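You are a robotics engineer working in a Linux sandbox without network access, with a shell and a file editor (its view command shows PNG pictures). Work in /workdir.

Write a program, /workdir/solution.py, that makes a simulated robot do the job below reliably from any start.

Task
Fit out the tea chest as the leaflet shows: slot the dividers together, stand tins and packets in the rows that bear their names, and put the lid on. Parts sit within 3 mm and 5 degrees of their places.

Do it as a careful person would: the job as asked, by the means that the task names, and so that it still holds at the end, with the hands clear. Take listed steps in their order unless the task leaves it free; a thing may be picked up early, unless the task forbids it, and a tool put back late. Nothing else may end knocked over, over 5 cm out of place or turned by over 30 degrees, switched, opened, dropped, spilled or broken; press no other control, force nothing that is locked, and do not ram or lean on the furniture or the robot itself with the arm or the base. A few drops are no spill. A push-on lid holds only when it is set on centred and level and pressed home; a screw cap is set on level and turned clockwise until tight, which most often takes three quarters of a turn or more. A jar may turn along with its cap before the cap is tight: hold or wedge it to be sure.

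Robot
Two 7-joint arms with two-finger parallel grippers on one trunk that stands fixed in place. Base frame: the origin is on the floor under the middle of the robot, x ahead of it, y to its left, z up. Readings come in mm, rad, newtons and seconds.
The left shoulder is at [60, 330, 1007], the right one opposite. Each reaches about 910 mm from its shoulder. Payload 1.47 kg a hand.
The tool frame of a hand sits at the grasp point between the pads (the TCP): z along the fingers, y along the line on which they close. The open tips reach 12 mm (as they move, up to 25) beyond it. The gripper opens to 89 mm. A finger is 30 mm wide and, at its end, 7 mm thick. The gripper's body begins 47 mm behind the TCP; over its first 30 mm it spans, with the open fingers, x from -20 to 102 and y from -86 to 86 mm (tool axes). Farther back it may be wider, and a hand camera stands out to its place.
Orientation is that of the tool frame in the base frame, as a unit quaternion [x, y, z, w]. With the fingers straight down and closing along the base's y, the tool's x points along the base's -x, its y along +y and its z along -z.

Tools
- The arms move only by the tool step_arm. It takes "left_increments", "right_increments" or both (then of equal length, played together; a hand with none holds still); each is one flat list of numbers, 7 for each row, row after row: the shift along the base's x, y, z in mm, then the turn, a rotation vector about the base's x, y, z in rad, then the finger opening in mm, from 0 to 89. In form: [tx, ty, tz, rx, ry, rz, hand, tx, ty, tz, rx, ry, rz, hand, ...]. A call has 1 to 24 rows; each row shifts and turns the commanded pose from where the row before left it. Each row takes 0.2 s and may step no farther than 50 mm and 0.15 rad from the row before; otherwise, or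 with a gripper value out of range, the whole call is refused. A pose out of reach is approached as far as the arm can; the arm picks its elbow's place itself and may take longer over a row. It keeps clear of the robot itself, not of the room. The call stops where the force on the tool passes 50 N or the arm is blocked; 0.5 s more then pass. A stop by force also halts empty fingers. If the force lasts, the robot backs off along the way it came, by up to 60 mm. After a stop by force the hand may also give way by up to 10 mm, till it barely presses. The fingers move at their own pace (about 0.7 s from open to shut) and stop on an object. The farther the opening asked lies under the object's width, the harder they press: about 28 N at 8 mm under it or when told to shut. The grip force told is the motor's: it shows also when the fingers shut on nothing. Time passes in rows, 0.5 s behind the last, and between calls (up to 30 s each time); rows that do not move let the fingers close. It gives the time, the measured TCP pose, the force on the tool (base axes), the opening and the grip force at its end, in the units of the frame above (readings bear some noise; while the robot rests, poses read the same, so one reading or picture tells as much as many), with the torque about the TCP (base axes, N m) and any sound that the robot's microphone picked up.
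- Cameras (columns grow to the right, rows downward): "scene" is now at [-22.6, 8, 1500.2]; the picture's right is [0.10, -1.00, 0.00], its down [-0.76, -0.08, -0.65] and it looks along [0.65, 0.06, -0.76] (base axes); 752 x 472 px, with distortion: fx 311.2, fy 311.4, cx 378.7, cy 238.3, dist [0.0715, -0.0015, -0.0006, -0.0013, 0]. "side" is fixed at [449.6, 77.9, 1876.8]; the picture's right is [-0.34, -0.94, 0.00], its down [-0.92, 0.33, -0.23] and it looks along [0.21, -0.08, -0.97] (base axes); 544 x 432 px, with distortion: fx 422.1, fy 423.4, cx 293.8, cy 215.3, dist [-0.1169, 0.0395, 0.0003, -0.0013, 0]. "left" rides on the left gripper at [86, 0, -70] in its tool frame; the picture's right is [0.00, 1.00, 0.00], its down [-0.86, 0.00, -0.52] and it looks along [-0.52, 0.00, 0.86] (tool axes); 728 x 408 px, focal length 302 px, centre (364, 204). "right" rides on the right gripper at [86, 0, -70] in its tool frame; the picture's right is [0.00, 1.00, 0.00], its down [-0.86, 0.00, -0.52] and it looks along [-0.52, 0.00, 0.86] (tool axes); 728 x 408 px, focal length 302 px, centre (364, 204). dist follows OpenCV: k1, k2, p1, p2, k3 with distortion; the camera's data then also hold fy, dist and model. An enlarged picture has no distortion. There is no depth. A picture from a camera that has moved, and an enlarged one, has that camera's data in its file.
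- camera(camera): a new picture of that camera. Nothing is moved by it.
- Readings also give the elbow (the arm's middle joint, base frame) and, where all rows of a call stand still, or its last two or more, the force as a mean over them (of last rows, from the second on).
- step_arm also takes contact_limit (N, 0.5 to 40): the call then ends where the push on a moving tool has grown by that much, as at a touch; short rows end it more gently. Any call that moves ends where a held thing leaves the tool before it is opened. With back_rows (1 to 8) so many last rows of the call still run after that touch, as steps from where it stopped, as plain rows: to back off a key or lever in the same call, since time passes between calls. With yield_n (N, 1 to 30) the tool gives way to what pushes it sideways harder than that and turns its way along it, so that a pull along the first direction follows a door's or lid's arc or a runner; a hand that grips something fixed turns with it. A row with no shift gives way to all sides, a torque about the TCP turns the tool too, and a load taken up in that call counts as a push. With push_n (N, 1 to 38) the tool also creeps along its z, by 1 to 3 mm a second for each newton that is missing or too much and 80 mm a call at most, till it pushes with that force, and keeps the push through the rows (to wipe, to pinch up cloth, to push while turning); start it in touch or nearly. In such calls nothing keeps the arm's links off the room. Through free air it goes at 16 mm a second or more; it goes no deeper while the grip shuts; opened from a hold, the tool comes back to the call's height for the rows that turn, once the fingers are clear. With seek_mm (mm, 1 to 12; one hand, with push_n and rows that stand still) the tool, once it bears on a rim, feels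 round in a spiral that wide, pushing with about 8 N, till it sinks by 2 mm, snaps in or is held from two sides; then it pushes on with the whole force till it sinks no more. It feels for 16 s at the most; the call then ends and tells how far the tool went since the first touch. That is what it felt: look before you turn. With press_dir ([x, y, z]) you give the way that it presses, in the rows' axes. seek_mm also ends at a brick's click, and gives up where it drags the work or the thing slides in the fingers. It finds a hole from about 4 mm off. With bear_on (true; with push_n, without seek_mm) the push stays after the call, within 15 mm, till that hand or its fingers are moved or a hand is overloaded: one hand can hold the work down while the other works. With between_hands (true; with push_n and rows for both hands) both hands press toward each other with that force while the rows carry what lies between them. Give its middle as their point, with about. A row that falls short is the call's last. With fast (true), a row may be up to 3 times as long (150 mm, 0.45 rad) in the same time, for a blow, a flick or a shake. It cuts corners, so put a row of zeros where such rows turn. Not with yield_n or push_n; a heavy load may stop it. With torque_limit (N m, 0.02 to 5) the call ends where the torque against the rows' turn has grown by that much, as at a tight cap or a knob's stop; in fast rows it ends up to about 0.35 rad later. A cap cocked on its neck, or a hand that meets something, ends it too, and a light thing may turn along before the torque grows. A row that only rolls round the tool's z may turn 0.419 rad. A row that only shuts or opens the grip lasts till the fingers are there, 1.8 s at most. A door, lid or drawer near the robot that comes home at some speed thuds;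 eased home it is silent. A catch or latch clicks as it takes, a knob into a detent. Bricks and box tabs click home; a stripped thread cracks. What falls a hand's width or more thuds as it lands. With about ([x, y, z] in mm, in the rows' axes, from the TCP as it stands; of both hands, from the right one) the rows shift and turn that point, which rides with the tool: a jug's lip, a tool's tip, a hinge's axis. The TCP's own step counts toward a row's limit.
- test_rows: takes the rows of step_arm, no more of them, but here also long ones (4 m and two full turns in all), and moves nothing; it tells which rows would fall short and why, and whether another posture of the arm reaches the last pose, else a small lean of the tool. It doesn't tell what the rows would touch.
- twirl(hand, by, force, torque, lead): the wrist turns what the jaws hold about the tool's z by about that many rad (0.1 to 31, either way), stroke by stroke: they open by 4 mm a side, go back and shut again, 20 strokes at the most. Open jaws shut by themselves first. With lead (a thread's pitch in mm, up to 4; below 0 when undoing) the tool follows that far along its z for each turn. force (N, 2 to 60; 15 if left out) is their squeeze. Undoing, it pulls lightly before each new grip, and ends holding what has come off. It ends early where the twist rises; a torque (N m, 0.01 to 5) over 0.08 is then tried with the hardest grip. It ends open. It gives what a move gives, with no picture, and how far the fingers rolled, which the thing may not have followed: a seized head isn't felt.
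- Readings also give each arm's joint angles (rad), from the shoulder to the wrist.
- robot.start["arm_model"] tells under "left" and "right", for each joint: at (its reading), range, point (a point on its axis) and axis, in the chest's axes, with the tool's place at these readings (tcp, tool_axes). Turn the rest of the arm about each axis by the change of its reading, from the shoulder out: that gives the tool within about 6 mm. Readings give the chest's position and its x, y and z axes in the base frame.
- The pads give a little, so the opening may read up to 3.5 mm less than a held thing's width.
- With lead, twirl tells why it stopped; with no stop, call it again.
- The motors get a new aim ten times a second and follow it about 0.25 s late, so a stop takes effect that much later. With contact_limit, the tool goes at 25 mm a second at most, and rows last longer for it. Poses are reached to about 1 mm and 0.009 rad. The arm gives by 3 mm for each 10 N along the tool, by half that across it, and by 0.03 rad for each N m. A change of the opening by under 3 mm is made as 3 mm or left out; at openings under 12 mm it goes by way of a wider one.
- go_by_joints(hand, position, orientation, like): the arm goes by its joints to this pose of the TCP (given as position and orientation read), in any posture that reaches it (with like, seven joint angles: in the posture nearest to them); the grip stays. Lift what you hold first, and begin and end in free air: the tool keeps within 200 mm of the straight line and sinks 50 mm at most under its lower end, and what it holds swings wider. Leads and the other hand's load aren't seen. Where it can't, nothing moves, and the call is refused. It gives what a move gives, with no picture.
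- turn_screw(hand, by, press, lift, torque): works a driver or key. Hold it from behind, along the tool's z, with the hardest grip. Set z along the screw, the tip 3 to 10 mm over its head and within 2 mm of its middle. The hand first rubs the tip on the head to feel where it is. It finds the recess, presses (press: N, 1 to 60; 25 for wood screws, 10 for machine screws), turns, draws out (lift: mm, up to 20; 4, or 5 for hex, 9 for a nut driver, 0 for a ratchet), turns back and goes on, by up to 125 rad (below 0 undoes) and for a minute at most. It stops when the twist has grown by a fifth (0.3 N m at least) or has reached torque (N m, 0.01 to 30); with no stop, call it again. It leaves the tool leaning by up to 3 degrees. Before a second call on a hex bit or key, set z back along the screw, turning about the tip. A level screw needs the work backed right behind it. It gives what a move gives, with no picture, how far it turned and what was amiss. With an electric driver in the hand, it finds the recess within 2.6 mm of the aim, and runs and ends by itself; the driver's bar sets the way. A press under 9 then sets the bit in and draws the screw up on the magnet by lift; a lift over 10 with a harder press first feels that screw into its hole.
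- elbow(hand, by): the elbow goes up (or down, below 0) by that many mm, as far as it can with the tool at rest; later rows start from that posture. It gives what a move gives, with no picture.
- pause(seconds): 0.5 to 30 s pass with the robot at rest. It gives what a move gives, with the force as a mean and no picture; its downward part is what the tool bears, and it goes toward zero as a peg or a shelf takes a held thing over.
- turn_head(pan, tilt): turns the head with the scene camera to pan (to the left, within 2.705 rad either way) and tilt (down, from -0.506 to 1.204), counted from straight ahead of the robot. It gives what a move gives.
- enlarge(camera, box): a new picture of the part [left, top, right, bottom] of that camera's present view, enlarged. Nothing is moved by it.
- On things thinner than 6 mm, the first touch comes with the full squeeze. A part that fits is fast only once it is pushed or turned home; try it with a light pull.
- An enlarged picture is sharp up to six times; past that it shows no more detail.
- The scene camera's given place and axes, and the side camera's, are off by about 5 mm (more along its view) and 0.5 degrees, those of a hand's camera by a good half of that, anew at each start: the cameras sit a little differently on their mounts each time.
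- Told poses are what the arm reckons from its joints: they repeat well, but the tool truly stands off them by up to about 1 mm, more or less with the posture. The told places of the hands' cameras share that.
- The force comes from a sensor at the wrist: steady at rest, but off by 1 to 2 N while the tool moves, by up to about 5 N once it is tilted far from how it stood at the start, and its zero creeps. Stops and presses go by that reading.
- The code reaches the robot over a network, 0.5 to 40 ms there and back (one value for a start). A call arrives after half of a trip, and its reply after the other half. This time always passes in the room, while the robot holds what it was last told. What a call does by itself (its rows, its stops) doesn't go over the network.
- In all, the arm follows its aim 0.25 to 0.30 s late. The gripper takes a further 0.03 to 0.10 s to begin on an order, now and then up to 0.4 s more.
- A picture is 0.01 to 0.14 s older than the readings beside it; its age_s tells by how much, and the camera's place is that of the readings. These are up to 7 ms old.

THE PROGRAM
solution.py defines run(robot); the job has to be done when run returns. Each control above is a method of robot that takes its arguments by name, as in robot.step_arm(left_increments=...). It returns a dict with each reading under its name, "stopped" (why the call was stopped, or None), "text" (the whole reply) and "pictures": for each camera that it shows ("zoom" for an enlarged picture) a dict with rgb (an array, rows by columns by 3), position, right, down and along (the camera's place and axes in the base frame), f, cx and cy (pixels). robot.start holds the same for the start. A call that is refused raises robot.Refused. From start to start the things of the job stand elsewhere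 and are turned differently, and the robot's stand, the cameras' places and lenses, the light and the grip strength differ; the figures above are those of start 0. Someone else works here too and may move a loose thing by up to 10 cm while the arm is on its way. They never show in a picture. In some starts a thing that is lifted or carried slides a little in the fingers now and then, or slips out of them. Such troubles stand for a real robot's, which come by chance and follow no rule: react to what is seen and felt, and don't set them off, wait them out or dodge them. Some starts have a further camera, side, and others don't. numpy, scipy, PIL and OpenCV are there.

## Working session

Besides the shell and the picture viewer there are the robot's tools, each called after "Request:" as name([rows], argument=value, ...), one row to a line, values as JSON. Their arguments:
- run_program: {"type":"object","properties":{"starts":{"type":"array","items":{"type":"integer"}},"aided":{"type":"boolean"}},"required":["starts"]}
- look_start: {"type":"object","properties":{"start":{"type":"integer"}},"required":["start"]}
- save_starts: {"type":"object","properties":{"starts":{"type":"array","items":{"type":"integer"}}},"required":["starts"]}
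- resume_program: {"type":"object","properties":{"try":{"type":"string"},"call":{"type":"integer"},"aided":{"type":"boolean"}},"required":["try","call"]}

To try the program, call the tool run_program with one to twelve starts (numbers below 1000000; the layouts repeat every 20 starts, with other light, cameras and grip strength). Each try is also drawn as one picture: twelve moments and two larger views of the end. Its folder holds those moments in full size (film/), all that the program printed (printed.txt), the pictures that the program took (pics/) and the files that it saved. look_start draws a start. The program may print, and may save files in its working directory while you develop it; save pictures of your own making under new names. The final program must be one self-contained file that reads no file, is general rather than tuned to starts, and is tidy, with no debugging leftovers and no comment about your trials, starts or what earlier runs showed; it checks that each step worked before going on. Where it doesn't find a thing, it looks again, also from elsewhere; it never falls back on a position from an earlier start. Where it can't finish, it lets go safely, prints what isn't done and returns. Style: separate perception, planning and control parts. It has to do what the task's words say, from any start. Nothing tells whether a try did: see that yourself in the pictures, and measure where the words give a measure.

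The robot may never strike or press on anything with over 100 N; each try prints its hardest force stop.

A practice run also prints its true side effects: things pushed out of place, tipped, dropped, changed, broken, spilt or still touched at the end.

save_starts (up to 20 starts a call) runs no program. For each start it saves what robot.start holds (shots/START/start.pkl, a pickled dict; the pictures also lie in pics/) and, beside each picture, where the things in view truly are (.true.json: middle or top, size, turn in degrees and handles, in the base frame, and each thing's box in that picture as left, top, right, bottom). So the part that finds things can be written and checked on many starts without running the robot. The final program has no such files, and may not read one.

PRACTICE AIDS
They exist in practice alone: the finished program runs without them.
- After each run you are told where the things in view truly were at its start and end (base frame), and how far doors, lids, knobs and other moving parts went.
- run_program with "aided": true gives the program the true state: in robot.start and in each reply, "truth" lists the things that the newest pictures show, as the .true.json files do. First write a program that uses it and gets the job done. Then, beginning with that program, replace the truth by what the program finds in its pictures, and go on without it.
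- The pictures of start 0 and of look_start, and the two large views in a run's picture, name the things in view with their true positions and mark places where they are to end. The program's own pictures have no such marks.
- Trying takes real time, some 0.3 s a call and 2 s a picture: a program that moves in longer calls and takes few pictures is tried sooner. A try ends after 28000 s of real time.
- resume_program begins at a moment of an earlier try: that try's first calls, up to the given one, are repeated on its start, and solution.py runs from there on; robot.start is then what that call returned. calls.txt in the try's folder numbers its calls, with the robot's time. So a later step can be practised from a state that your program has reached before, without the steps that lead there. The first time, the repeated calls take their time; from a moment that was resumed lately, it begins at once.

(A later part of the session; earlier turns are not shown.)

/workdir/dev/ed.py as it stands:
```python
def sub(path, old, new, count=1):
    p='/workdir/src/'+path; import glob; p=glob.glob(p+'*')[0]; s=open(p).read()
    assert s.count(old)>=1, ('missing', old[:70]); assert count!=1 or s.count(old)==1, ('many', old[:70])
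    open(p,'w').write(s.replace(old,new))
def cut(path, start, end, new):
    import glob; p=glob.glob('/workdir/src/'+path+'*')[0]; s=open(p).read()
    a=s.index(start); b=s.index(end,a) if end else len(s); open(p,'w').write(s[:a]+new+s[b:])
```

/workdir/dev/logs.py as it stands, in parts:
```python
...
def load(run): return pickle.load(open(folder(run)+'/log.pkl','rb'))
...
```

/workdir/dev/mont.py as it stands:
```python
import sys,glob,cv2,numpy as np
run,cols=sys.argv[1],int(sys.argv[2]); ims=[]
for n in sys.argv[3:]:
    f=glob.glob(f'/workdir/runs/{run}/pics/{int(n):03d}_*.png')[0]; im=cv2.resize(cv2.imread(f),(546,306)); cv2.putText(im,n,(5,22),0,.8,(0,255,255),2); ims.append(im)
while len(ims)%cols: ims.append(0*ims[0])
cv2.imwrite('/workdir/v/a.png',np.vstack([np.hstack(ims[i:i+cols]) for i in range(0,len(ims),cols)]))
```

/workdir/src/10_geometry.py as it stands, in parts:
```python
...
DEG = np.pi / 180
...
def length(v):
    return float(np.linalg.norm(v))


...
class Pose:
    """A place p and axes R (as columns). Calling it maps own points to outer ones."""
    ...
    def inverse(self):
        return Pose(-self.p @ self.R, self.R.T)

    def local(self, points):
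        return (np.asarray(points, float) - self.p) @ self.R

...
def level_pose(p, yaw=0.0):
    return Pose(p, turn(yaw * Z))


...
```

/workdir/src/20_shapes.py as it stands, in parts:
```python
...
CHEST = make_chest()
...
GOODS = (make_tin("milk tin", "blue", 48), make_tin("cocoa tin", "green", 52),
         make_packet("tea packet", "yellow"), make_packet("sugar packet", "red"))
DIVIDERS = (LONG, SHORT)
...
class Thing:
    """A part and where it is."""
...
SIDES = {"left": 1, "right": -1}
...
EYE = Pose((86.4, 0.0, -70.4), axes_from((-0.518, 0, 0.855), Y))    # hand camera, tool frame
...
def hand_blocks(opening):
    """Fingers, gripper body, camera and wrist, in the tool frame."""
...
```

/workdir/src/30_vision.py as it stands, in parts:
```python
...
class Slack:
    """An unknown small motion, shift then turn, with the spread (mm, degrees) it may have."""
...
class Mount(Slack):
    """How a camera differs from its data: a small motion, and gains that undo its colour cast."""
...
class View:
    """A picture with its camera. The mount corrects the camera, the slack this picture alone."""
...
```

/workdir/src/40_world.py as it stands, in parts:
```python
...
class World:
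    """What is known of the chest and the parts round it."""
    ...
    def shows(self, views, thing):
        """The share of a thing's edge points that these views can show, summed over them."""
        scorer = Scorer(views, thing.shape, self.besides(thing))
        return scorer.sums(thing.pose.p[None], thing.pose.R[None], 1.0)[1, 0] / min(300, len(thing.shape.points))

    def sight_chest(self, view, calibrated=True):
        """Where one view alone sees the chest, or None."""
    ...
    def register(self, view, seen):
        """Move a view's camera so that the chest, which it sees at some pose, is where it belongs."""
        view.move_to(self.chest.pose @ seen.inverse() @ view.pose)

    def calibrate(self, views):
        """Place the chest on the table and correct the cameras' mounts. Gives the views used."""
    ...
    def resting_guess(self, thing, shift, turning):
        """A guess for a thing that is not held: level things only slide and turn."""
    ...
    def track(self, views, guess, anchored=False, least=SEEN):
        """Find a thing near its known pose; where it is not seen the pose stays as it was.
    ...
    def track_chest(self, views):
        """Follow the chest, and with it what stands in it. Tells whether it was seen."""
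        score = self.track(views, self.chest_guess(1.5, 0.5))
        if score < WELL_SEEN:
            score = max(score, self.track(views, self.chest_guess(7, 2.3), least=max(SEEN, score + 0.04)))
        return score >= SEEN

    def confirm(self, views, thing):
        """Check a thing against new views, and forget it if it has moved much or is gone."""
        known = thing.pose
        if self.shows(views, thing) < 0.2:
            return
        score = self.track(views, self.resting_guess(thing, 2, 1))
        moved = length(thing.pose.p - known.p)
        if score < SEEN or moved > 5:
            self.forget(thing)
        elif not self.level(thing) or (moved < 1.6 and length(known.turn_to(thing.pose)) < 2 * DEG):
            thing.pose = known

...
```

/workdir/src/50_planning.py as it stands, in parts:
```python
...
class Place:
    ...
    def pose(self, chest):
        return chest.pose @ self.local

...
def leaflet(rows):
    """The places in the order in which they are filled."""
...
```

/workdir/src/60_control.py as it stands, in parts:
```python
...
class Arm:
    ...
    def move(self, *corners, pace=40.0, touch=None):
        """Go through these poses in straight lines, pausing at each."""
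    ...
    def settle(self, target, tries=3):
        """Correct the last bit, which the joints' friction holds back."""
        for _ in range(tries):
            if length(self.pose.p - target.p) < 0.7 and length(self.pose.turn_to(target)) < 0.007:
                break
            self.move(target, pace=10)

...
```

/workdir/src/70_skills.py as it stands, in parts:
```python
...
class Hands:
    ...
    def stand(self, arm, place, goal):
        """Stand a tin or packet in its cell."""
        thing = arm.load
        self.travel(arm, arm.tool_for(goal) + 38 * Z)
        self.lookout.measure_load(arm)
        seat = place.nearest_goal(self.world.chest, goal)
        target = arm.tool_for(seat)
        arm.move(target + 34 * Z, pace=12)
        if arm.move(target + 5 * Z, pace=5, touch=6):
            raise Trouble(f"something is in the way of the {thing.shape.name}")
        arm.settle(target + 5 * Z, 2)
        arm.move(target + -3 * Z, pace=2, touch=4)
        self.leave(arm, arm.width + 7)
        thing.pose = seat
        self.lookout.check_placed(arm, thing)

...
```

View /workdir/v/a.png

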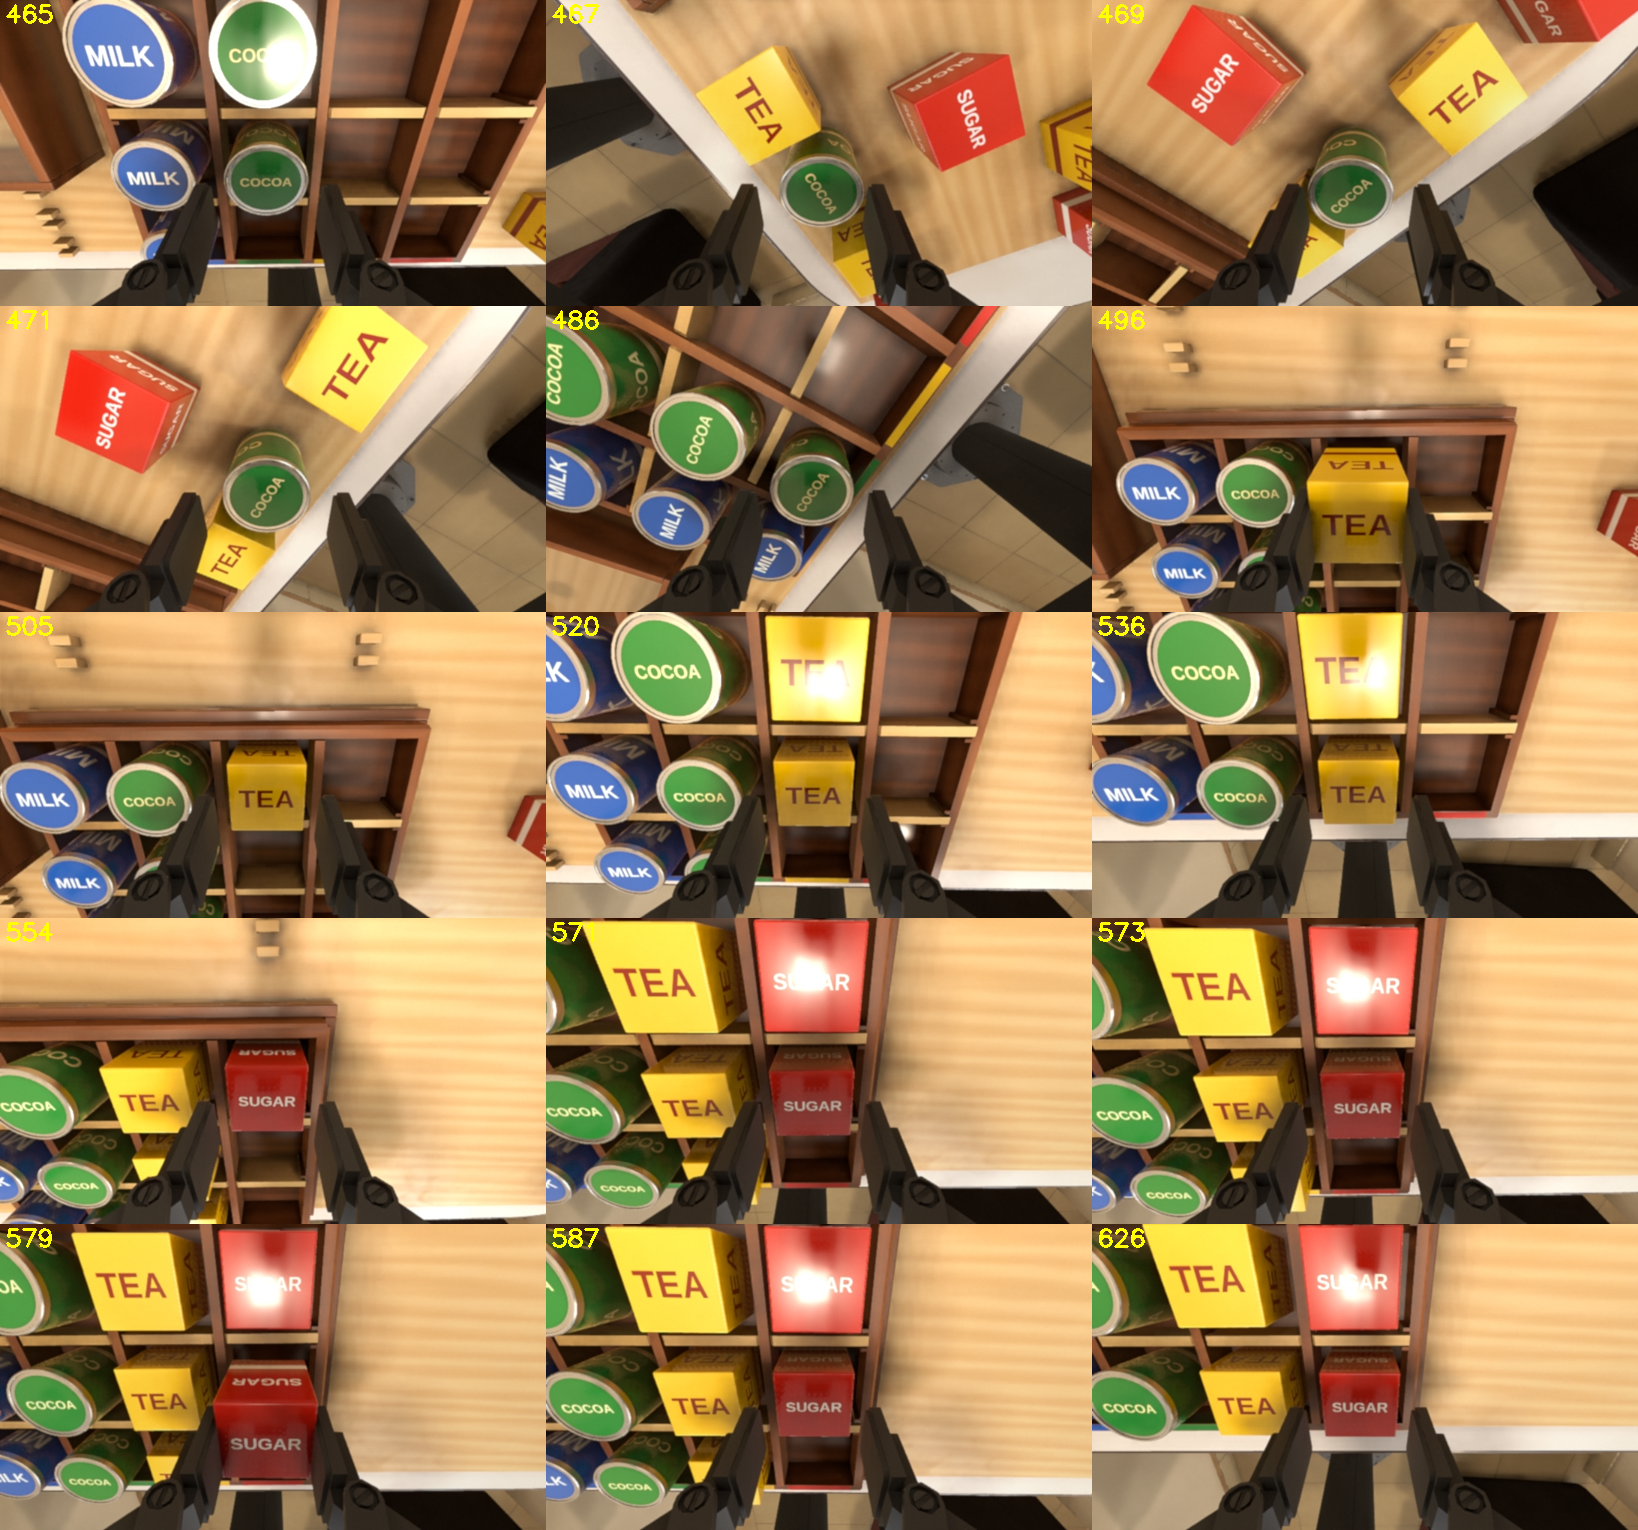

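```bash
cd /workdir && cat > dev/t31.py <<'EOF'
# measure goods against the chest in pictures of a run without log: RUN pic...
exec(open('/workdir/dev/t1.py').read())
import json
np.set_printoptions(precision=1)
run=sys.argv[1]
for n in sys.argv[2:]:
    f=glob.glob(f'/workdir/runs/{run}/pics/{int(n):03d}_*.png')[0]; d=json.load(open(f[:-4]+'.json')); d['rgb']=cv2.imread(f)[:,:,::-1]
    v=View(d,Mount(3,.35),[((v0:=Pose(d['position'],np.column_stack([d['right'],d['down'],d['along']])))@EYE.inverse(),hand_blocks(55))] if 'zoom' not in f else [])
    W=World(Thing(CHEST,level_pose((669.6,39.6,728)))); pl=leaflet(GOODS)[:17]
    for p in pl: t=Thing(p.shape,p.pose(W.chest)); t.seated=p.shape in DIVIDERS; W.things.append(t)
    s=W.sight_chest(v,False)
    if not s: print(n,'no chest'); continue
    W.register(v,s); v.slack.sigma=Slack(6,1).sigma; W.track_chest([v]); out=[]
    for p,t in list(zip(pl,W.things[1:]))[11:]:
        if W.shows([v],t)<.2: out.append('-'); continue
        sc=W.track([v],W.resting_guess(t,2,1.5),anchored=True); out.append(f'{t.shape.name[:3]}{p.local.p[0]:+.0f} {sc:.2f} {(W.chest.pose.local(t.pose.p)-p.local.p)[:2]}')
    print(n,' | '.join(out),flush=True)
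EOF
python3 dev/t31.py 036_start200 520 536 554 571 573 587 589 626; python3 dev/mont.py 036_start200 2 589 594 626 629
```

```text
520 no chest
536 - | - | - | - | - | sug-66 0.12 [-0.  0.]
554 tea+66 0.55 [0.7 0.1] | - | - | sug+66 0.75 [0.6 0.6] | sug+0 0.14 [-0.  0.] | -
571 - | tea+0 0.30 [0. 0.] | tea-66 0.03 [0. 0.] | - | sug+0 0.26 [0. 0.] | sug-66 0.17 [0. 0.]
573 tea+66 0.47 [0. 0.] | tea+0 0.34 [0. 0.] | tea-66 0.44 [0. 0.] | - | sug+0 0.48 [0. 0.] | sug-66 0.20 [0. 0.]
587 - | tea+0 0.14 [0. 0.] | tea-66 0.13 [0. 0.] | - | - | sug-66 0.15 [0. 0.]
589 - | tea+0 0.08 [0. 0.] | tea-66 0.20 [0. 0.] | - | - | sug-66 0.09 [0. 0.]
626 no chest
```

View /workdir/v/a.png

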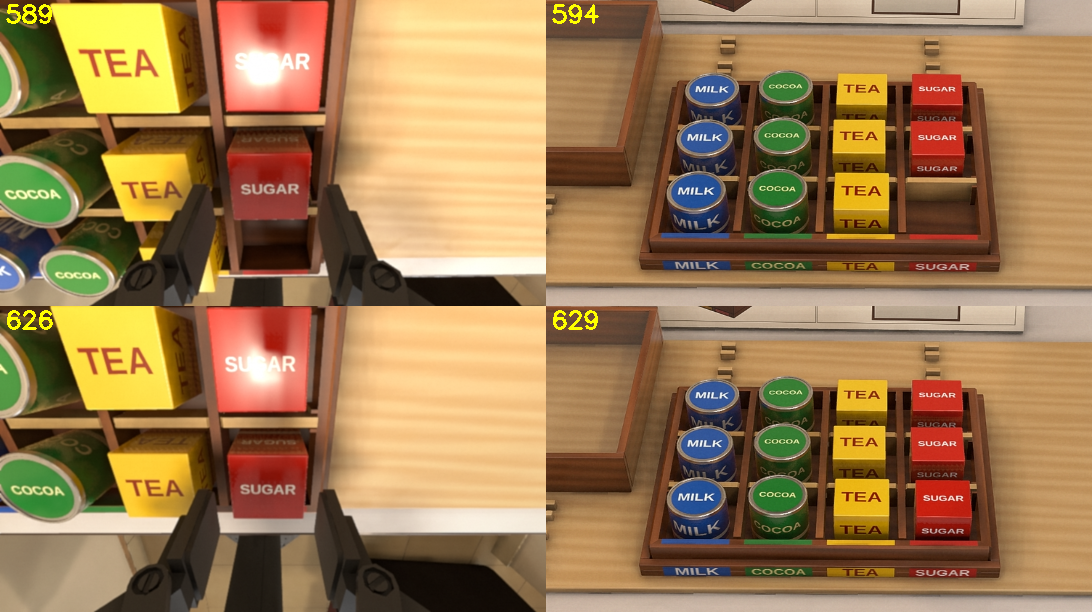

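```bash
cd /workdir && ls runs/036_start200/pics/*.png | xargs -n1 basename | head -14 | tr '\n' ' '; cat > dev/t31.py <<'EOF'
# measure goods against the chest in pictures of a run without log: RUN pic...
exec(open('/workdir/dev/t1.py').read())
import json,os
np.set_printoptions(precision=1)
run=sys.argv[1]; mounts={"scene": Mount((5, 5, 10), 0.6), **{side: Mount((3, 3, 6), 0.35) for side in SIDES}}
files=sorted(glob.glob(f'/workdir/runs/{run}/pics/*.png'))
def getv(f,op=55):
    d=json.load(open(f[:-4]+'.json')); d['rgb']=cv2.imread(f)[:,:,::-1]; cam=f[:-4].split('_')[-1]; cam='scene' if cam=='zoom' else cam
    return View(d,mounts[cam],[(Pose(d['position'],np.column_stack([d['right'],d['down'],d['along']]))@EYE.inverse(),hand_blocks(op))] if cam!='scene' else [])
hand=[f for f in files if not os.path.basename(f).startswith('000') and ('left.png' in f or 'right.png' in f)][:4]
z=[f for f in files if 'zoom' in f and f<hand[0]][-1]
W=World(Thing(CHEST,level_pose((669,40,728)))); used=W.calibrate([getv(z)]+[getv(f,o) for f,o in zip(hand,(88,0,88,88))])
print(len(used),W.chest.pose.p,{k:np.r_[m.value[:3],m.value[3:]/DEG].round(2).tolist() for k,m in mounts.items()})
C=W.chest.pose
for n in sys.argv[2:]:
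    v=getv(glob.glob(f'/workdir/runs/{run}/pics/{int(n):03d}_*.png')[0])
    W=World(Thing(CHEST,C)); pl=leaflet(GOODS)[:17]
    for p in pl: t=Thing(p.shape,p.pose(W.chest)); t.seated=p.shape in DIVIDERS; W.things.append(t)
    ok=W.track_chest([v]); out=[f'{ok} {W.chest.pose.p}']
    for p,t in list(zip(pl,W.things[1:]))[11:]:
        if W.shows([v],t)<.2: continue
        sc=W.track([v],W.resting_guess(t,1.5,1.5),anchored=True)
        if sc>.5: out.append(f'{t.shape.name[:3]}{p.local.p[0]:+.0f} {sc:.2f} {(W.chest.pose.local(t.pose.p)-p.local.p)[:2]}')
    print(n,' | '.join(out),flush=True)
EOF
python3 dev/t31.py 036_start200 505 520 536 554 571 573 587 589 594 626 629
```

```text
000_left.png 000_right.png 000_scene.png 000_side.png 005_scene.png 006_zoom.png 007_zoom.png 009_left.png 017_left.png 023_right.png 025_right.png 029_zoom.png 031_zoom.png 032_zoom.png 5 [668.1  39.6 728. ] {'scene': [0.32, -4.68, -8.34, 0.21, -0.33, -0.3], 'left': [0.92, 0.84, -2.96, 0.15, -0.39, 0.07], 'right': [3.23, 0.54, 4.68, 0.21, 0.02, -0.02]}
505 True [668.2  40.  728.5] | tea+66 0.67 [0.4 0.5]
520 True [668.7  40.3 728.3] | tea+0 0.72 [0.6 1.5]
536 True [668.2  40.1 728.2] | tea-66 0.71 [ 0.3 -0.3]
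554 True [668.4  40.2 728.2] | tea+66 0.53 [0.6 0.3] | tea+0 0.52 [1.1 1.1] | sug+66 0.70 [0.5 0.2]
571 True [668.5  40.2 728.5] | tea+66 0.78 [0.4 0.3] | tea+0 0.62 [0.7 1.7] | tea-66 0.51 [ 0.7 -0.6] | sug+0 0.85 [2.5 1.2]
573 True [668.4  40.  728.2] | tea+66 0.76 [0.2 0. ] | tea+0 0.67 [0.8 1.6] | sug+0 0.65 [1.5 1.6]
587 True [668.4  40.2 728.3] | tea+66 0.74 [0.1 0. ] | tea+0 0.59 [0.8 1.6] | sug+0 0.75 [0.6 2.4]
589 True [668.4  40.1 728.4] | tea+66 0.76 [0.2 0.1] | tea+0 0.63 [0.8 1.6] | tea-66 0.52 [ 0.3 -0.8] | sug+0 0.73 [0.5 2.5]
594 True [668.6  39.4 728.1] | tea+66 0.75 [-0.2  0.2] | tea+0 0.77 [1.6 2.1] | tea-66 0.78 [-0.3 -0.5] | sug+66 0.72 [-0.   0.4] | sug+0 0.72 [0.2 2.3]
626 True [668.7  40.2 728.1] | tea+0 0.76 [1.6 2.2] | tea-66 0.57 [ 0.1 -0.1] | sug-66 0.81 [-0.8  0.3]
629 True [668.5  39.3 728.1] | tea+66 0.72 [-0.2  0.2] | tea+0 0.73 [1.6 2. ] | tea-66 0.78 [-0.3 -0.4] | sug+66 0.68 [0.  0.3] | sug+0 0.73 [0.1 2.4] | sug-66 0.75 [-0.9  0.1]xargs: basename: terminated by signal 13
```

```bash
cd /workdir && cat dev/shim.py | head -80; ./nt 037_start200 440 470 | cut -c1-190
```

```text
# ---- development shim: records every call and reply ----
import pickle as _pk, time as _tm, traceback as _tb
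np.set_printoptions(precision=1, suppress=True, linewidth=220)
_out = None; _rec = None; _job = None
def _P(*a):
    if _out: print(f'[{len(_rec.log) - 1}]', *a, file=_out, flush=True)
class _Rec:
    def __init__(s, robot):
        s._r = robot; s.start = robot.start; s.Refused = robot.Refused; s.log = [('start', {}, {k: v for k, v in robot.start.items() if k != 'pictures'})]; s.truth = robot.start.get('truth'); s.t = 0
    def __getattr__(s, name):
        f = getattr(s._r, name)
        def call(**kw):
            try: r = f(**kw)
            except s.Refused as e:
                s.log.append((name, kw, 'REFUSED ' + str(e))); _P('REFUSED', name, e); raise
            s.truth = r.get('truth', s.truth); s.t = r.get('time_s', s.t)
            q = dict(r)
            if q.get('pictures'):
                q['pictures'] = {k: dict(v, rgb=None) for k, v in q['pictures'].items()}
            if _job and _job.lookout.world:
                w = _job.lookout.world
                q['state'] = dict(things=[(t.shape.name, t.pose.p.copy(), t.pose.R.copy(), t.held, t.seated) for t in w.things], mounts={k: m.value.copy() for k, m in _job.rig.mounts.items()}, table=w.table, gains={k: m.gains.tolist() for k, m in _job.rig.mounts.items()}, homes=[(t.shape.name, t.pose.p.tolist(), t.pose.R.tolist()) for t in w.homes])
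            s.log.append((name, kw, q)); return r
        return call
def _truth(thing):
    c = [t for t in _rec.truth or [] if t['name'] == thing.shape.name]
    if not c: return ''
    t = min(c, key=lambda t: length(t['centre'] - thing.pose.p))
    return f"| true-est {t['centre'] - thing.pose.p} yaw {t['yaw']} tilt {t['tilt']}" if length(t['centre'] - thing.pose.p) < 60 else '| no truth near'
def _pp(p):
    return f'{p.p} yaw {heading(p.x) / DEG:.1f} up {np.arcsin(np.clip(p.z[:2], -1, 1)) / DEG}' + ('' if p.z[2] > .7 else f' Z {p.z[2]:.2f}')
def _wrap(cls, name, before=None, after=None):
    if not hasattr(cls, name): return
    raw = cls.__dict__[name]; static = isinstance(raw, staticmethod); f = raw.__func__ if static else raw
    def g(*a, **k):
        if before: before(*a, **k)
        try: r = f(*a, **k)
        except Trouble as e:
            if not getattr(e, 'told', 0): e.told = 1; _P('TROUBLE', e)
            raise
        if after: after(r, *a, **k)
        return r
    setattr(cls, name, staticmethod(g) if static else g)
_wrap(World, 'track', after=lambda r, w, views, guess, *a, **k: _P(f'  track {guess.thing.shape.name[:6]} n{len(views)} {r:.2f} {_pp(guess.thing.pose)} d {guess.value[:3]} {guess.value[3:] / DEG}', _truth(guess.thing)))
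_wrap(World, 'calibrate', after=lambda r, w, views: _P('calibrate', len(r), _pp(w.chest.pose), [(v.mount.value[:3], v.mount.value[3:] * 1e3) for v in views[::2]]))
_wrap(Arm, 'send', after=lambda r, arm, steps, *a, **k: _P(f'    {arm.side[0]} t{_rec.t:.0f} n{len(steps)} {np.sum(steps, 0)[:3]} -> {arm.pose.p} F {arm.force} op {arm.opening}', 'TOUCH' * bool(r), (f'load {_pp(arm.load.pose)} {_truth(arm.load)}') if arm.load else ''))
_wrap(Job, 'next_transfer', after=lambda r, j: _P('PLAN', r.thing.shape.name, _pp(r.thing.pose), r.side, f'cost {r.cost:.0f} w {r.grasp.width} op {r.opening} toolz {r.tool.z * 100} ->', 'place' if r.place else 'rescue', _pp(r.goal), f'cpu {_tm.process_time():.0f}'))
_wrap(Job, 'carry_out', after=lambda r, j, plan: _P('FILLED', plan.thing.shape.name, 'misfit', round(min(place.misfit(j.world.chest, plan.thing) for place in j.places if place.shape is plan.thing.shape), 2)))
_wrap(World, 'find', before=lambda w, *a, **k: setattr(w, '_n', len(w.things)), after=lambda r, w, views, shape, any_way_up: [_P('FOUND', t.shape.name, _pp(t.pose), _truth(t)) for t in w.things[w._n:] if any_way_up])
for _n in ('enter', 'push_home', 'approach', 'put_down'):
    _wrap(Hands, _n, after=lambda r, *a, _n=_n, **k: _P(_n, r))
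_wrap(Lookout, 'survey', before=lambda *a, **k: _P('SURVEY'), after=lambda r, l, *a, **k: _P('SURVEYED missing', [s.name for s in l.world.missing()], f'cpu {_tm.process_time():.0f}'))
def _setjob(r, j, robot):
    global _job; _job = j
_wrap(Job, '__init__', after=_setjob)
_RESUME = None
def _resume(job):
    st, readings = _RESUME; shapes = {s.name: s for s in (CHEST, HOLDER, *KIT)}; things = []
    for n, p, R, held, seated in st['things']:
        things.append(Thing(shapes[n], Pose(p, R))); things[-1].seated = seated
    w = World(things[0]); w.things = things; w.table = st['table']; w.rows = GOODS; w.homes = [Thing(shapes[n], Pose(p, R)) for n, p, R in st['homes']]
    for k, m in job.rig.mounts.items(): m.value = np.array(st['mounts'][k]); m.gains = np.float32(st['gains'].get(k, (1, 1, 1)))
    job.lookout.world = job.world = w; job.hands = Hands(job.rig, job.lookout); job.places = leaflet(w.rows)
    job.rig.turn_head(0.0, 0.8)
    for place in job.places[:5]:
        t = job.occupant(place)
        if t: t.pose, t.seated = place.nearest_goal(w.chest, t.pose), True
    if _THEN: exec(_THEN, globals(), locals())
_run = run
def run(robot):
    global _out, _rec
    _rec = _Rec(robot)
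    if _RESUME: _rec.start = {**_RESUME[1], **robot.start}; Job.begin = _resume
    _out = open('notes.txt', 'w')
    try: _run(_rec)
    except BaseException: print(_tb.format_exc()[-1500:])
    finally:
        _pk.dump(_rec.log, open('log.pkl', 'wb')); print('calls', len(_rec.log), 'pics', sum(l[0] in ('camera', 'enlarge') for l in _rec.log), 'cpu', round(_tm.process_time()), 'sim', _rec.t)
[440] r t713 n1 [0.1 -0.3 -1.1] -> [597.9 -387.6 807.2] F [0.2 0.1 -0.3] op 61.2 
[441] r t714 n5 [-0.8 0. -24.3] -> [596.3 -387.5 782.1] F [-0.1 0. -0.2] op 61.2 
[442] r t715 n1 [0.8 -0.1 0.8] -> [597.3 -388.2 783.3] F [0.1 -0.2 -0.3] op 61.2 
[443] r t716 n1 [0. 0. 0.] -> [597.3 -388.2 783.4] F [-0.1 0.2 0.5] op 43.9 
[444] r t718 n3 [0. 0. 60.] -> [597.2 -388.2 843.5] F [-0.2 0.1 -0.7] op 43.9 [597.4 -387.6 812.6] yaw -0.1 up [0.1 0. ] | [1.6 -0.4 0.4] yaw -90.0 tilt 0
[445] r t732 n16 [70.7 328.8 -13.8] -> [667.7 -59.1 829.6] F [-0.1 0.2 -0.5] op 43.9 [668. -58.5 798.7] yaw -0.1 up [-0. 0.] | [1. -0.5 0.3] yaw -90.0 tilt 0
[446] track chest n1 0.73 [668.7 39.9 727.6] yaw -0.1 up [-0. 0.] d [0.3 -0.3 -0. ] [0. 0. 0.] 
[446] track sugar n1 0.88 [668.5 -58.6 799.5] yaw -0.0 up [-0.2 0.3] d [0.6 0. -0.8] [-0.3 0.2 -0.1] | [0.5 -0.4 -0.5] yaw -90.0 tilt 0
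[447] r t734 n1 [0.1 -0.6 -4.9] -> [667.7 -59.8 824.7] F [-0.1 0.2 -0.8] op 43.9 [668.5 -59.3 794.6] yaw -0.0 up [-0.2 0.3] | [0.5 -0.7 -0.6] yaw -90.0 tilt 0
[448] r t736 n6 [0.1 0.1 -29. ] -> [667.4 -59.9 795.7] F [-0.2 0.3 -0.6] op 43.9 [668.1 -59.2 765.6] yaw -0.6 up [0.1 -0.2] | [0.9 -0.8 -0.6] yaw -91.0 tilt 0
[449] r t736 n1 [0.4 0.2 -0. ] -> [668.3 -59.5 795.7] F [0. 0.2 -0.5] op 43.9 [669. -58.8 765.6] yaw 0.0 up [0.1 -0.2] | [1. -1.2 -0.6] yaw -90.0 tilt 0
[450] r t738 n5 [-0.5 -0.2 -8. ] -> [668. -59.5 791.6] F [0.2 0.2 -0.1] op 43.9 TOUCH [668.7 -58.8 761.5] yaw -0.1 up [-0. -0.2] | [1.3 -0.2 -0.5] yaw -90.0 tilt 0
[451] r t739 n1 [0. 0. 0.] -> [668. -58.8 791.4] F [-0.1 0.1 0. ] op 51.1 
[452] r t740 n3 [0. 0. 31.3] -> [667.2 -59.4 822.7] F [-0.1 0.3 0.1] op 51.1 
[453] track chest n1 0.69 [668.7 40.2 727.6] yaw -0.2 up [-0. 0.] d [-0. 0.3 0.1] [0. 0. -0.] 
[453] track sugar n1 0.63 [668.3 -59.1 761. ] yaw -0.2 up [0. -0.] d [-0. -0.3 0.4] [0. 0. -0.] | [0.7 0.1 -0. ] yaw -90.0 tilt 0
[453] FILLED sugar packet misfit 0.16
[453] PLAN sugar packet [767.6 -388.6 752.6] yaw -0.3 up [0. 0.] right cost 0 w 44.0 op 61 toolz [10.5 -0.1 -99.5] -> place [602.4 -58.6 760.7] yaw -0.2 up [-0. 0.] cpu 88
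[454] r t744 n12 [99.9 -329.2 -15.1] -> [767. -388.3 808. ] F [-0.3 0.5 0.5] op 61.2 
[455] track sugar n1 0.87 [767.3 -387.6 752.5] yaw -0.3 up [-0. 0.] d [-0.3 1. -0.1] [-0. -0. 0.] | [1.7 -0.4 0.5] yaw -90.0 tilt 0
[455] approach True
[456] r t745 n1 [-0.2 0.7 -0.5] -> [766.8 -388.1 807.7] F [-0.1 0.1 0.2] op 61.2 
[457] r t747 n5 [0. 0.5 -24.9] -> [767.2 -386.9 782.3] F [-0.1 0.1 0.4] op 61.2 
[458] r t747 n1 [-0.4 -0.7 0.5] -> [767.3 -388. 782.2] F [-0.3 0.2 0.4] op 61.2 
[459] r t748 n1 [0. 0. 0.] -> [767.3 -387.9 782.2] F [0.2 0. 0.1] op 43.9 
[460] r t750 n3 [0. 0. 68.] -> [766.8 -387.9 850.7] F [0.1 -0.1 -1.2] op 43.9 [766.7 -387.6 821. ] yaw -0.3 up [0.1 -0. ] | [2.3 -0.4 0. ] yaw -90.0 tilt 0
[461] r t766 n17 [-164.4 329. -22.3] -> [602.3 -58.9 828.7] F [0. 0. -0.8] op 43.9 [602.3 -58.6 799. ] yaw -0.3 up [-0. 0.] | [1.7 -0.4 0. ] yaw -90.0 tilt 0
[462] track chest n1 0.75 [668.5 40. 727.7] yaw -0.2 up [-0. 0.] d [-0.1 -0.2 0.1] [-0. -0. 0.] 
[462] track sugar n1 0.88 [603.1 -58.5 799.7] yaw -0.2 up [-0. 0.1] d [0.9 -0.1 -0.7] [-0.1 0. -0.1] | [0.9 -0.5 -0.7] yaw -90.0 tilt 0
[463] r t768 n1 [-0.8 -0.3 -5.1] -> [600.8 -59.8 823.7] F [0.1 0. -0.9] op 43.9 [601.5 -59.4 794.7] yaw -0.2 up [0.1 0.1] | [1.5 -0.6 -0.7] yaw -90.0 tilt 0
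[464] r t769 n6 [0.7 0.6 -29.1] -> [601.6 -59.1 794.4] F [0.3 -0.2 -0.7] op 43.9 [602.3 -58.7 765.4] yaw 0.2 up [0.1 0.1] | [0.7 -0.3 -0.4] yaw -90.0 tilt 0
[465] r t770 n1 [-0.1 -0.1 0.2] -> [601.4 -59.1 795.1] F [0.1 -0.3 -1.1] op 43.9 [602.1 -58.5 766.2] yaw -0.2 up [0.1 -0.4] | [0.9 -0.5 -0.2] yaw -90.0 tilt 1
[466] r t772 n5 [0.1 -0.1 -8.5] -> [601.9 -59.2 790.3] F [0.1 0.2 -0.2] op 43.9 TOUCH [602.9 -58.8 761.4] yaw -0.3 up [-0.5 0.1] | [1.1 -0.2 -0.4] yaw -90.0 tilt 0
[467] r t773 n1 [0. 0. 0.] -> [601.9 -59.2 790.3] F [0.1 -0.1 0. ] op 51.1 
[468] r t774 n3 [0. 0. 32.3] -> [601.3 -58.7 823.1] F [0.1 -0.2 -0.3] op 51.1 
[469] track chest n1 0.71 [668.8 40.2 727.9] yaw -0.2 up [-0. 0.] d [0.2 0.2 0.4] [-0. -0. 0.] 
[469] track sugar n1 0.78 [603. -58.5 761.1] yaw -0.8 up [-0. 0.] d [0.5 0.1 0.2] [-0. -0. -0.7] | [1. -0.5 -0.1] yaw -90.0 tilt 0
[469] FILLED sugar packet misfit 0.18
[470] r t776 n5 [-37.8 -18.9 84.5] -> [563.2 -77.7 908. ] F [0. 0. -0.1] op 51.1 
```

```bash
cd /workdir && cat > dev/t32.py <<'EOF'
# placement error stages for goods
exec(open('/workdir/dev/t1.py').read())
np.set_printoptions(precision=1)
rows=[]
for run in sorted(sum((glob.glob(f'/workdir/runs/{p}*') for p in sys.argv[1:]),[])):
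    run=run.split('/')[-1]
    try: log=load(run)
    except Exception: continue
    for i,(n,k,r) in enumerate(log):
        if n=='step_arm' and k.get('contact_limit')==4 and not isinstance(r,str) and i+4<len(log) and log[i+3][0]=='camera' and not isinstance(log[i+4][2],str):
            side='left' if 'left_increments' in k else 'right'
            st0=log[i][2]['state']; h=[j for j,t in enumerate(st0['things']) if t[3]]
            if not h: continue
            j=h[0]; ch=Pose(*st0['things'][0][1:3]); pre=ch.local(st0['things'][j][1])   # before touch-down
            loc=np.array([66*np.round(pre[0]/66),66*np.round((pre[1]-33)/66)+33,0])
            td=ch.local(log[i+1][2]['state']['things'][j][1])
            rel=np.array(log[i+1][2][side+'_position'])-np.array(r[side+'_position'])
            s2=log[i+4][2]['state']
            if len(s2['things'])<=j: continue
            aft=Pose(*s2['things'][0][1:3]).local(s2['things'][j][1])
            rows.append((run,i,side,st0['things'][j][0],loc[:2],(pre-loc)[:2],(td-loc)[:2],rel[:2],(aft-loc)[:2],np.array(r[side+'_wrist_force'])))
N=lambda k:np.array([length(r[k]) for r in rows])
print(len(rows))
for k,nm in ((5,'pre'),(6,'touchdown'),(7,'release move'),(8,'measured')): print(nm,np.percentile(N(k),[50,90,97,100]))
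print('meas - touchdown',np.percentile([length(r[8]-r[6]) for r in rows],[50,90,97,100]))
for r in sorted(rows,key=lambda r:-length(r[8]))[:16]: print(*r)
EOF
python3 dev/t32.py 030 031 032 037 035
```

```text
274
pre [0.4 0.8 1.  1.5]
touchdown [0.7 1.1 1.4 1.8]
release move [0.3 1.1 1.4 1.7]
measured [0.6 1.1 1.4 1.7]
meas - touchdown [0.3 0.8 1.  1.4]
031_start155 326 right cocoa tin [66. 33.] [-0.1  0.4] [0.5 0.3] [-0.5 -0.3] [1.7 0.2] [-0.5  1.1  2.7]
032_start159 553 right tea packet [ 66. -33.] [0.3 0.1] [1.3 0.2] [-1.  -0.4] [1.6 0.1] [ 0.  -0.8  3.1]
030_start144 415 right sugar packet [ 66. -99.] [-0.2 -0.4] [ 1.2 -0. ] [-1.   0.3] [1.6 0.1] [ 0.1 -0.1  0.6]
032_start157 747 right sugar packet [ 66. -99.] [0.2 0.2] [1.  0.4] [-0.9  0.4] [1.4 0.7] [ 0.2  0.  -0.1]
032_start159 592 right tea packet [  0. -33.] [ 0.1 -0. ] [ 1.  -0.4] [0. 0.] [ 1.5 -0.4] [-0.1 -0.2  1.1]
031_start146 418 right tea packet [ 66. -33.] [-0.   0.4] [1.5 1. ] [-1.2 -1.1] [1.2 0.9] [-0.3 -0.2  1.2]
032_start157 608 right tea packet [ 66. -33.] [-0.3 -0.3] [1.4 1. ] [-1.  -1.1] [1.  1.1] [ 0.  -0.1  0.8]
032_start157 561 right cocoa tin [66. 33.] [-0.6  0.5] [0.9 0.1] [-1.4  0.1] [1.5 0.2] [ 0.3 -0.1 -0.1]
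030_start146 352 right cocoa tin [66. 33.] [-0.2  0.3] [0.4 0.5] [ 0.1 -0.2] [1.3 0.5] [0.1 0.  0.6]
032_start163 620 right tea packet [  0. -33.] [0.2 0.3] [1.4 0.6] [-1.4 -0.3] [1.3 0.5] [-1.  -0.9  1.7]
030_start148 405 right cocoa tin [66. 33.] [0.  0.1] [0.8 0.4] [-0.2 -1. ] [1.4 0.2] [0.4 0.3 0.6]
037_start200 319 right cocoa tin [66. 33.] [-0.1  0.6] [0.4 0.8] [-0.9  0. ] [1.2 0.7] [ 0.4 -0.4  0. ]
030_start149 428 right tea packet [-66. -33.] [0.5 0.2] [ 0.6 -0.6] [-0.7  0. ] [ 1.1 -0.7] [ 0.  -0.5  0.8]
032_start163 589 right cocoa tin [-66.  33.] [0.7 0.4] [0.4 0.5] [0. 0.] [1.2 0.5] [-0.2 -0.4 -1. ]
031_start156 327 right cocoa tin [66. 33.] [-0.3  0. ] [0.5 0.6] [0. 0.] [1.  0.8] [0.1 0.2 0.2]
032_start158 510 right tea packet [ -0. -33.] [-0.  -0.6] [1.  0.5] [-0.1  0. ] [1.2 0.5] [-1.  0.  2.]
```

```bash
cd /workdir && awk '$1>=385 && $1<=500' runs/036_start208/calls.txt | awk '{printf "%s:%s:%s ", $1,int($2),substr($4,1,4)} END{print ""}' | fold -w 200; ls runs/036_start208/pics/*.png | xargs -n1 basename | awk -F_ '$1>=425 && $1<560' | tr '\n' ' '
```

```text
385:590:came 386:592:go_b 387:592:came 388:594:go_b 389:595:enla 390:595:enla 391:625:step 392:625:came 393:627:step 394:628:step 395:629:step 396:630:step 397:631:step 398:637:step 399:638:step 400:6
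40:go_b 401:640:enla 402:640:enla 403:640:enla 404:645:go_b 405:645:came 406:647:go_b 407:647:came 408:649:go_b 409:650:go_b 410:650:came 411:652:go_b 412:652:came 413:654:go_b 414:655:enla 415:655:en
la 416:686:step 417:686:came 418:688:step 419:689:step 420:691:step 421:692:step 422:702:step 423:702:came 424:703:step 425:705:step 426:706:step 427:707:step 428:708:step 429:708:came 430:713:step 43
1:713:came 432:714:step 433:716:step 434:717:step 435:719:step 436:736:step 437:736:came 438:737:step 439:739:step 440:741:step 441:742:step 442:743:step 443:743:came 444:746:step 445:746:came 446:748
:step 447:749:step 448:750:step 449:751:step 450:752:step 451:755:step 452:756:step 453:758:go_b 454:758:enla 455:758:enla 456:758:enla 457:764:go_b 458:764:came 459:765:go_b 460:765:came 461:768:go_b
 462:769:go_b 463:769:came 464:771:go_b 465:771:came 466:773:go_b 467:774:enla 468:774:enla 469:806:step 470:806:came 471:807:step 472:809:step 473:810:step 474:811:step 475:819:step 476:819:came 477:
821:step 478:822:step 479:824:step 480:825:step 481:826:step 482:826:came 483:830:step 484:830:came 485:831:step 486:833:step 487:834:step 488:835:step 489:850:step 490:850:came 491:851:step 492:853:s
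tep 493:855:step 494:855:step 495:857:step 496:857:came 497:860:step 498:860:came 499:861:step 500:863:step 
425_right.png 427_right.png 429_zoom.png 430_zoom.png 433_right.png 442_zoom.png 443_zoom.png 444_zoom.png 446_left.png 448_left.png 451_right.png 453_right.png 455_zoom.png 456_zoom.png 459_right.png 465_right.png 471_right.png 473_right.png 480_right.png 486_right.png 488_right.png 497_zoom.png 498_zoom.png 499_zoom.png 501_left.png 503_left.png 506_right.png 508_right.png 510_zoom.png 511_zoom.png 514_right.png 520_right.png 526_right.png 528_right.png 535_right.png 541_right.png 543_right.png 550_right.png 558_right.png 
```

```bash
cd /workdir && awk '$1>=340 && $1<=385' runs/036_start208/calls.txt | awk '{printf "%s:%s:%s ", $1,int($2),substr($4,1,4)} END{print ""}' | fold -w 200; ls runs/036_start208/pics/*.png | xargs -n1 basename | awk -F_ '$1>=375 && $1<425' | tr '\n' ' '
```

```text
340:506:step 341:507:step 342:508:step 343:508:came 344:512:step 345:512:came 346:513:step 347:515:step 348:516:step 349:517:step 350:518:step 351:538:step 352:538:came 353:540:step 354:541:step 355:5
43:step 356:544:step 357:546:step 358:546:came 359:549:step 360:549:came 361:551:step 362:551:step 363:553:step 364:554:step 365:562:step 366:562:came 367:563:step 368:566:step 369:567:step 370:570:st
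ep 371:571:step 372:572:step 373:573:step 374:575:step 375:577:go_b 376:577:enla 377:577:enla 378:577:enla 379:584:go_b 380:584:came 381:586:go_b 382:586:came 383:588:go_b 384:590:go_b 385:590:came 
381_right.png 383_right.png 391_right.png 397_right.png 399_right.png 405_right.png 416_zoom.png 417_zoom.png 418_zoom.png 420_left.png 422_left.png 
```

```bash
cd /workdir && python3 dev/mont.py 036_start208 3 399 405 416 433 442 443 459 465 471
```

```text
(no output)
```

View /workdir/v/a.png

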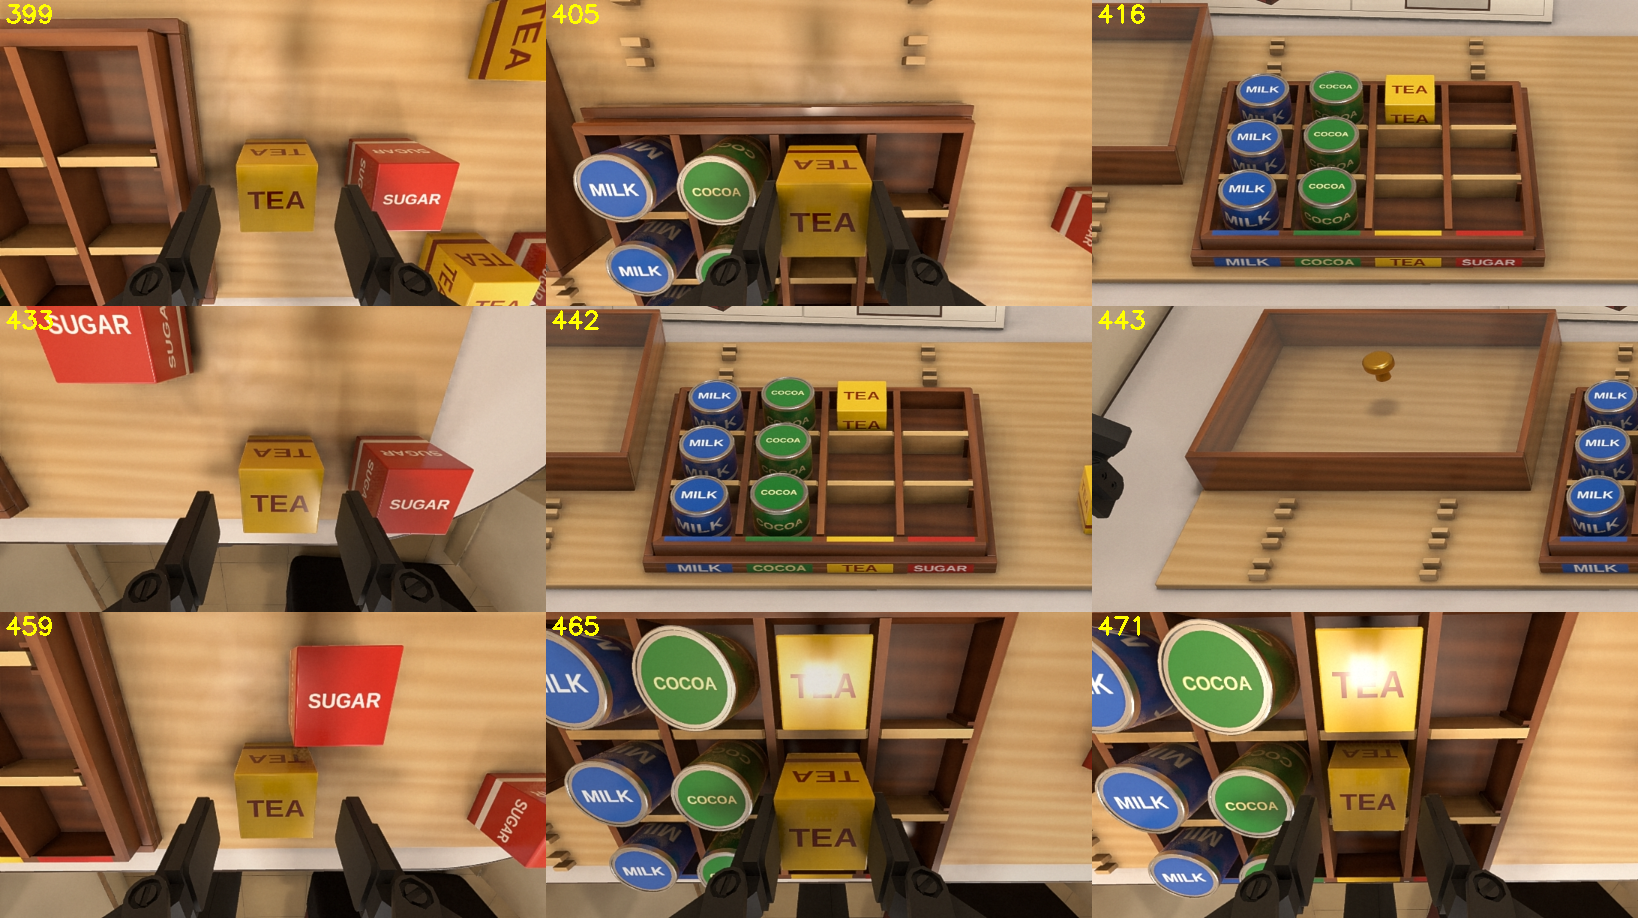

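```bash
cd /workdir && cat > /tmp/e3.py <<'EOF'
exec(open('/workdir/dev/ed.py').read())
sub('70','''        arm.settle(target + 5 * Z, 2)
        arm.move(target + -3 * Z, pace=2, touch=4)
''','''        for allowed in (1.1, 1.3, 1.5, np.inf):
            arm.settle(target + 5 * Z, 2)
            arm.move(target + -3 * Z, pace=2, touch=4)
            error = (thing.pose.p - seat.p) * (1, 1, 0)
            if length(error) < allowed:
                break
            target += -0.5 * error
''')
sub('40','(moved < 1.6 and length','(moved < 0.9 and length')
EOF
python3 /tmp/e3.py && ./mk
```

```text
2511 solution.py
```

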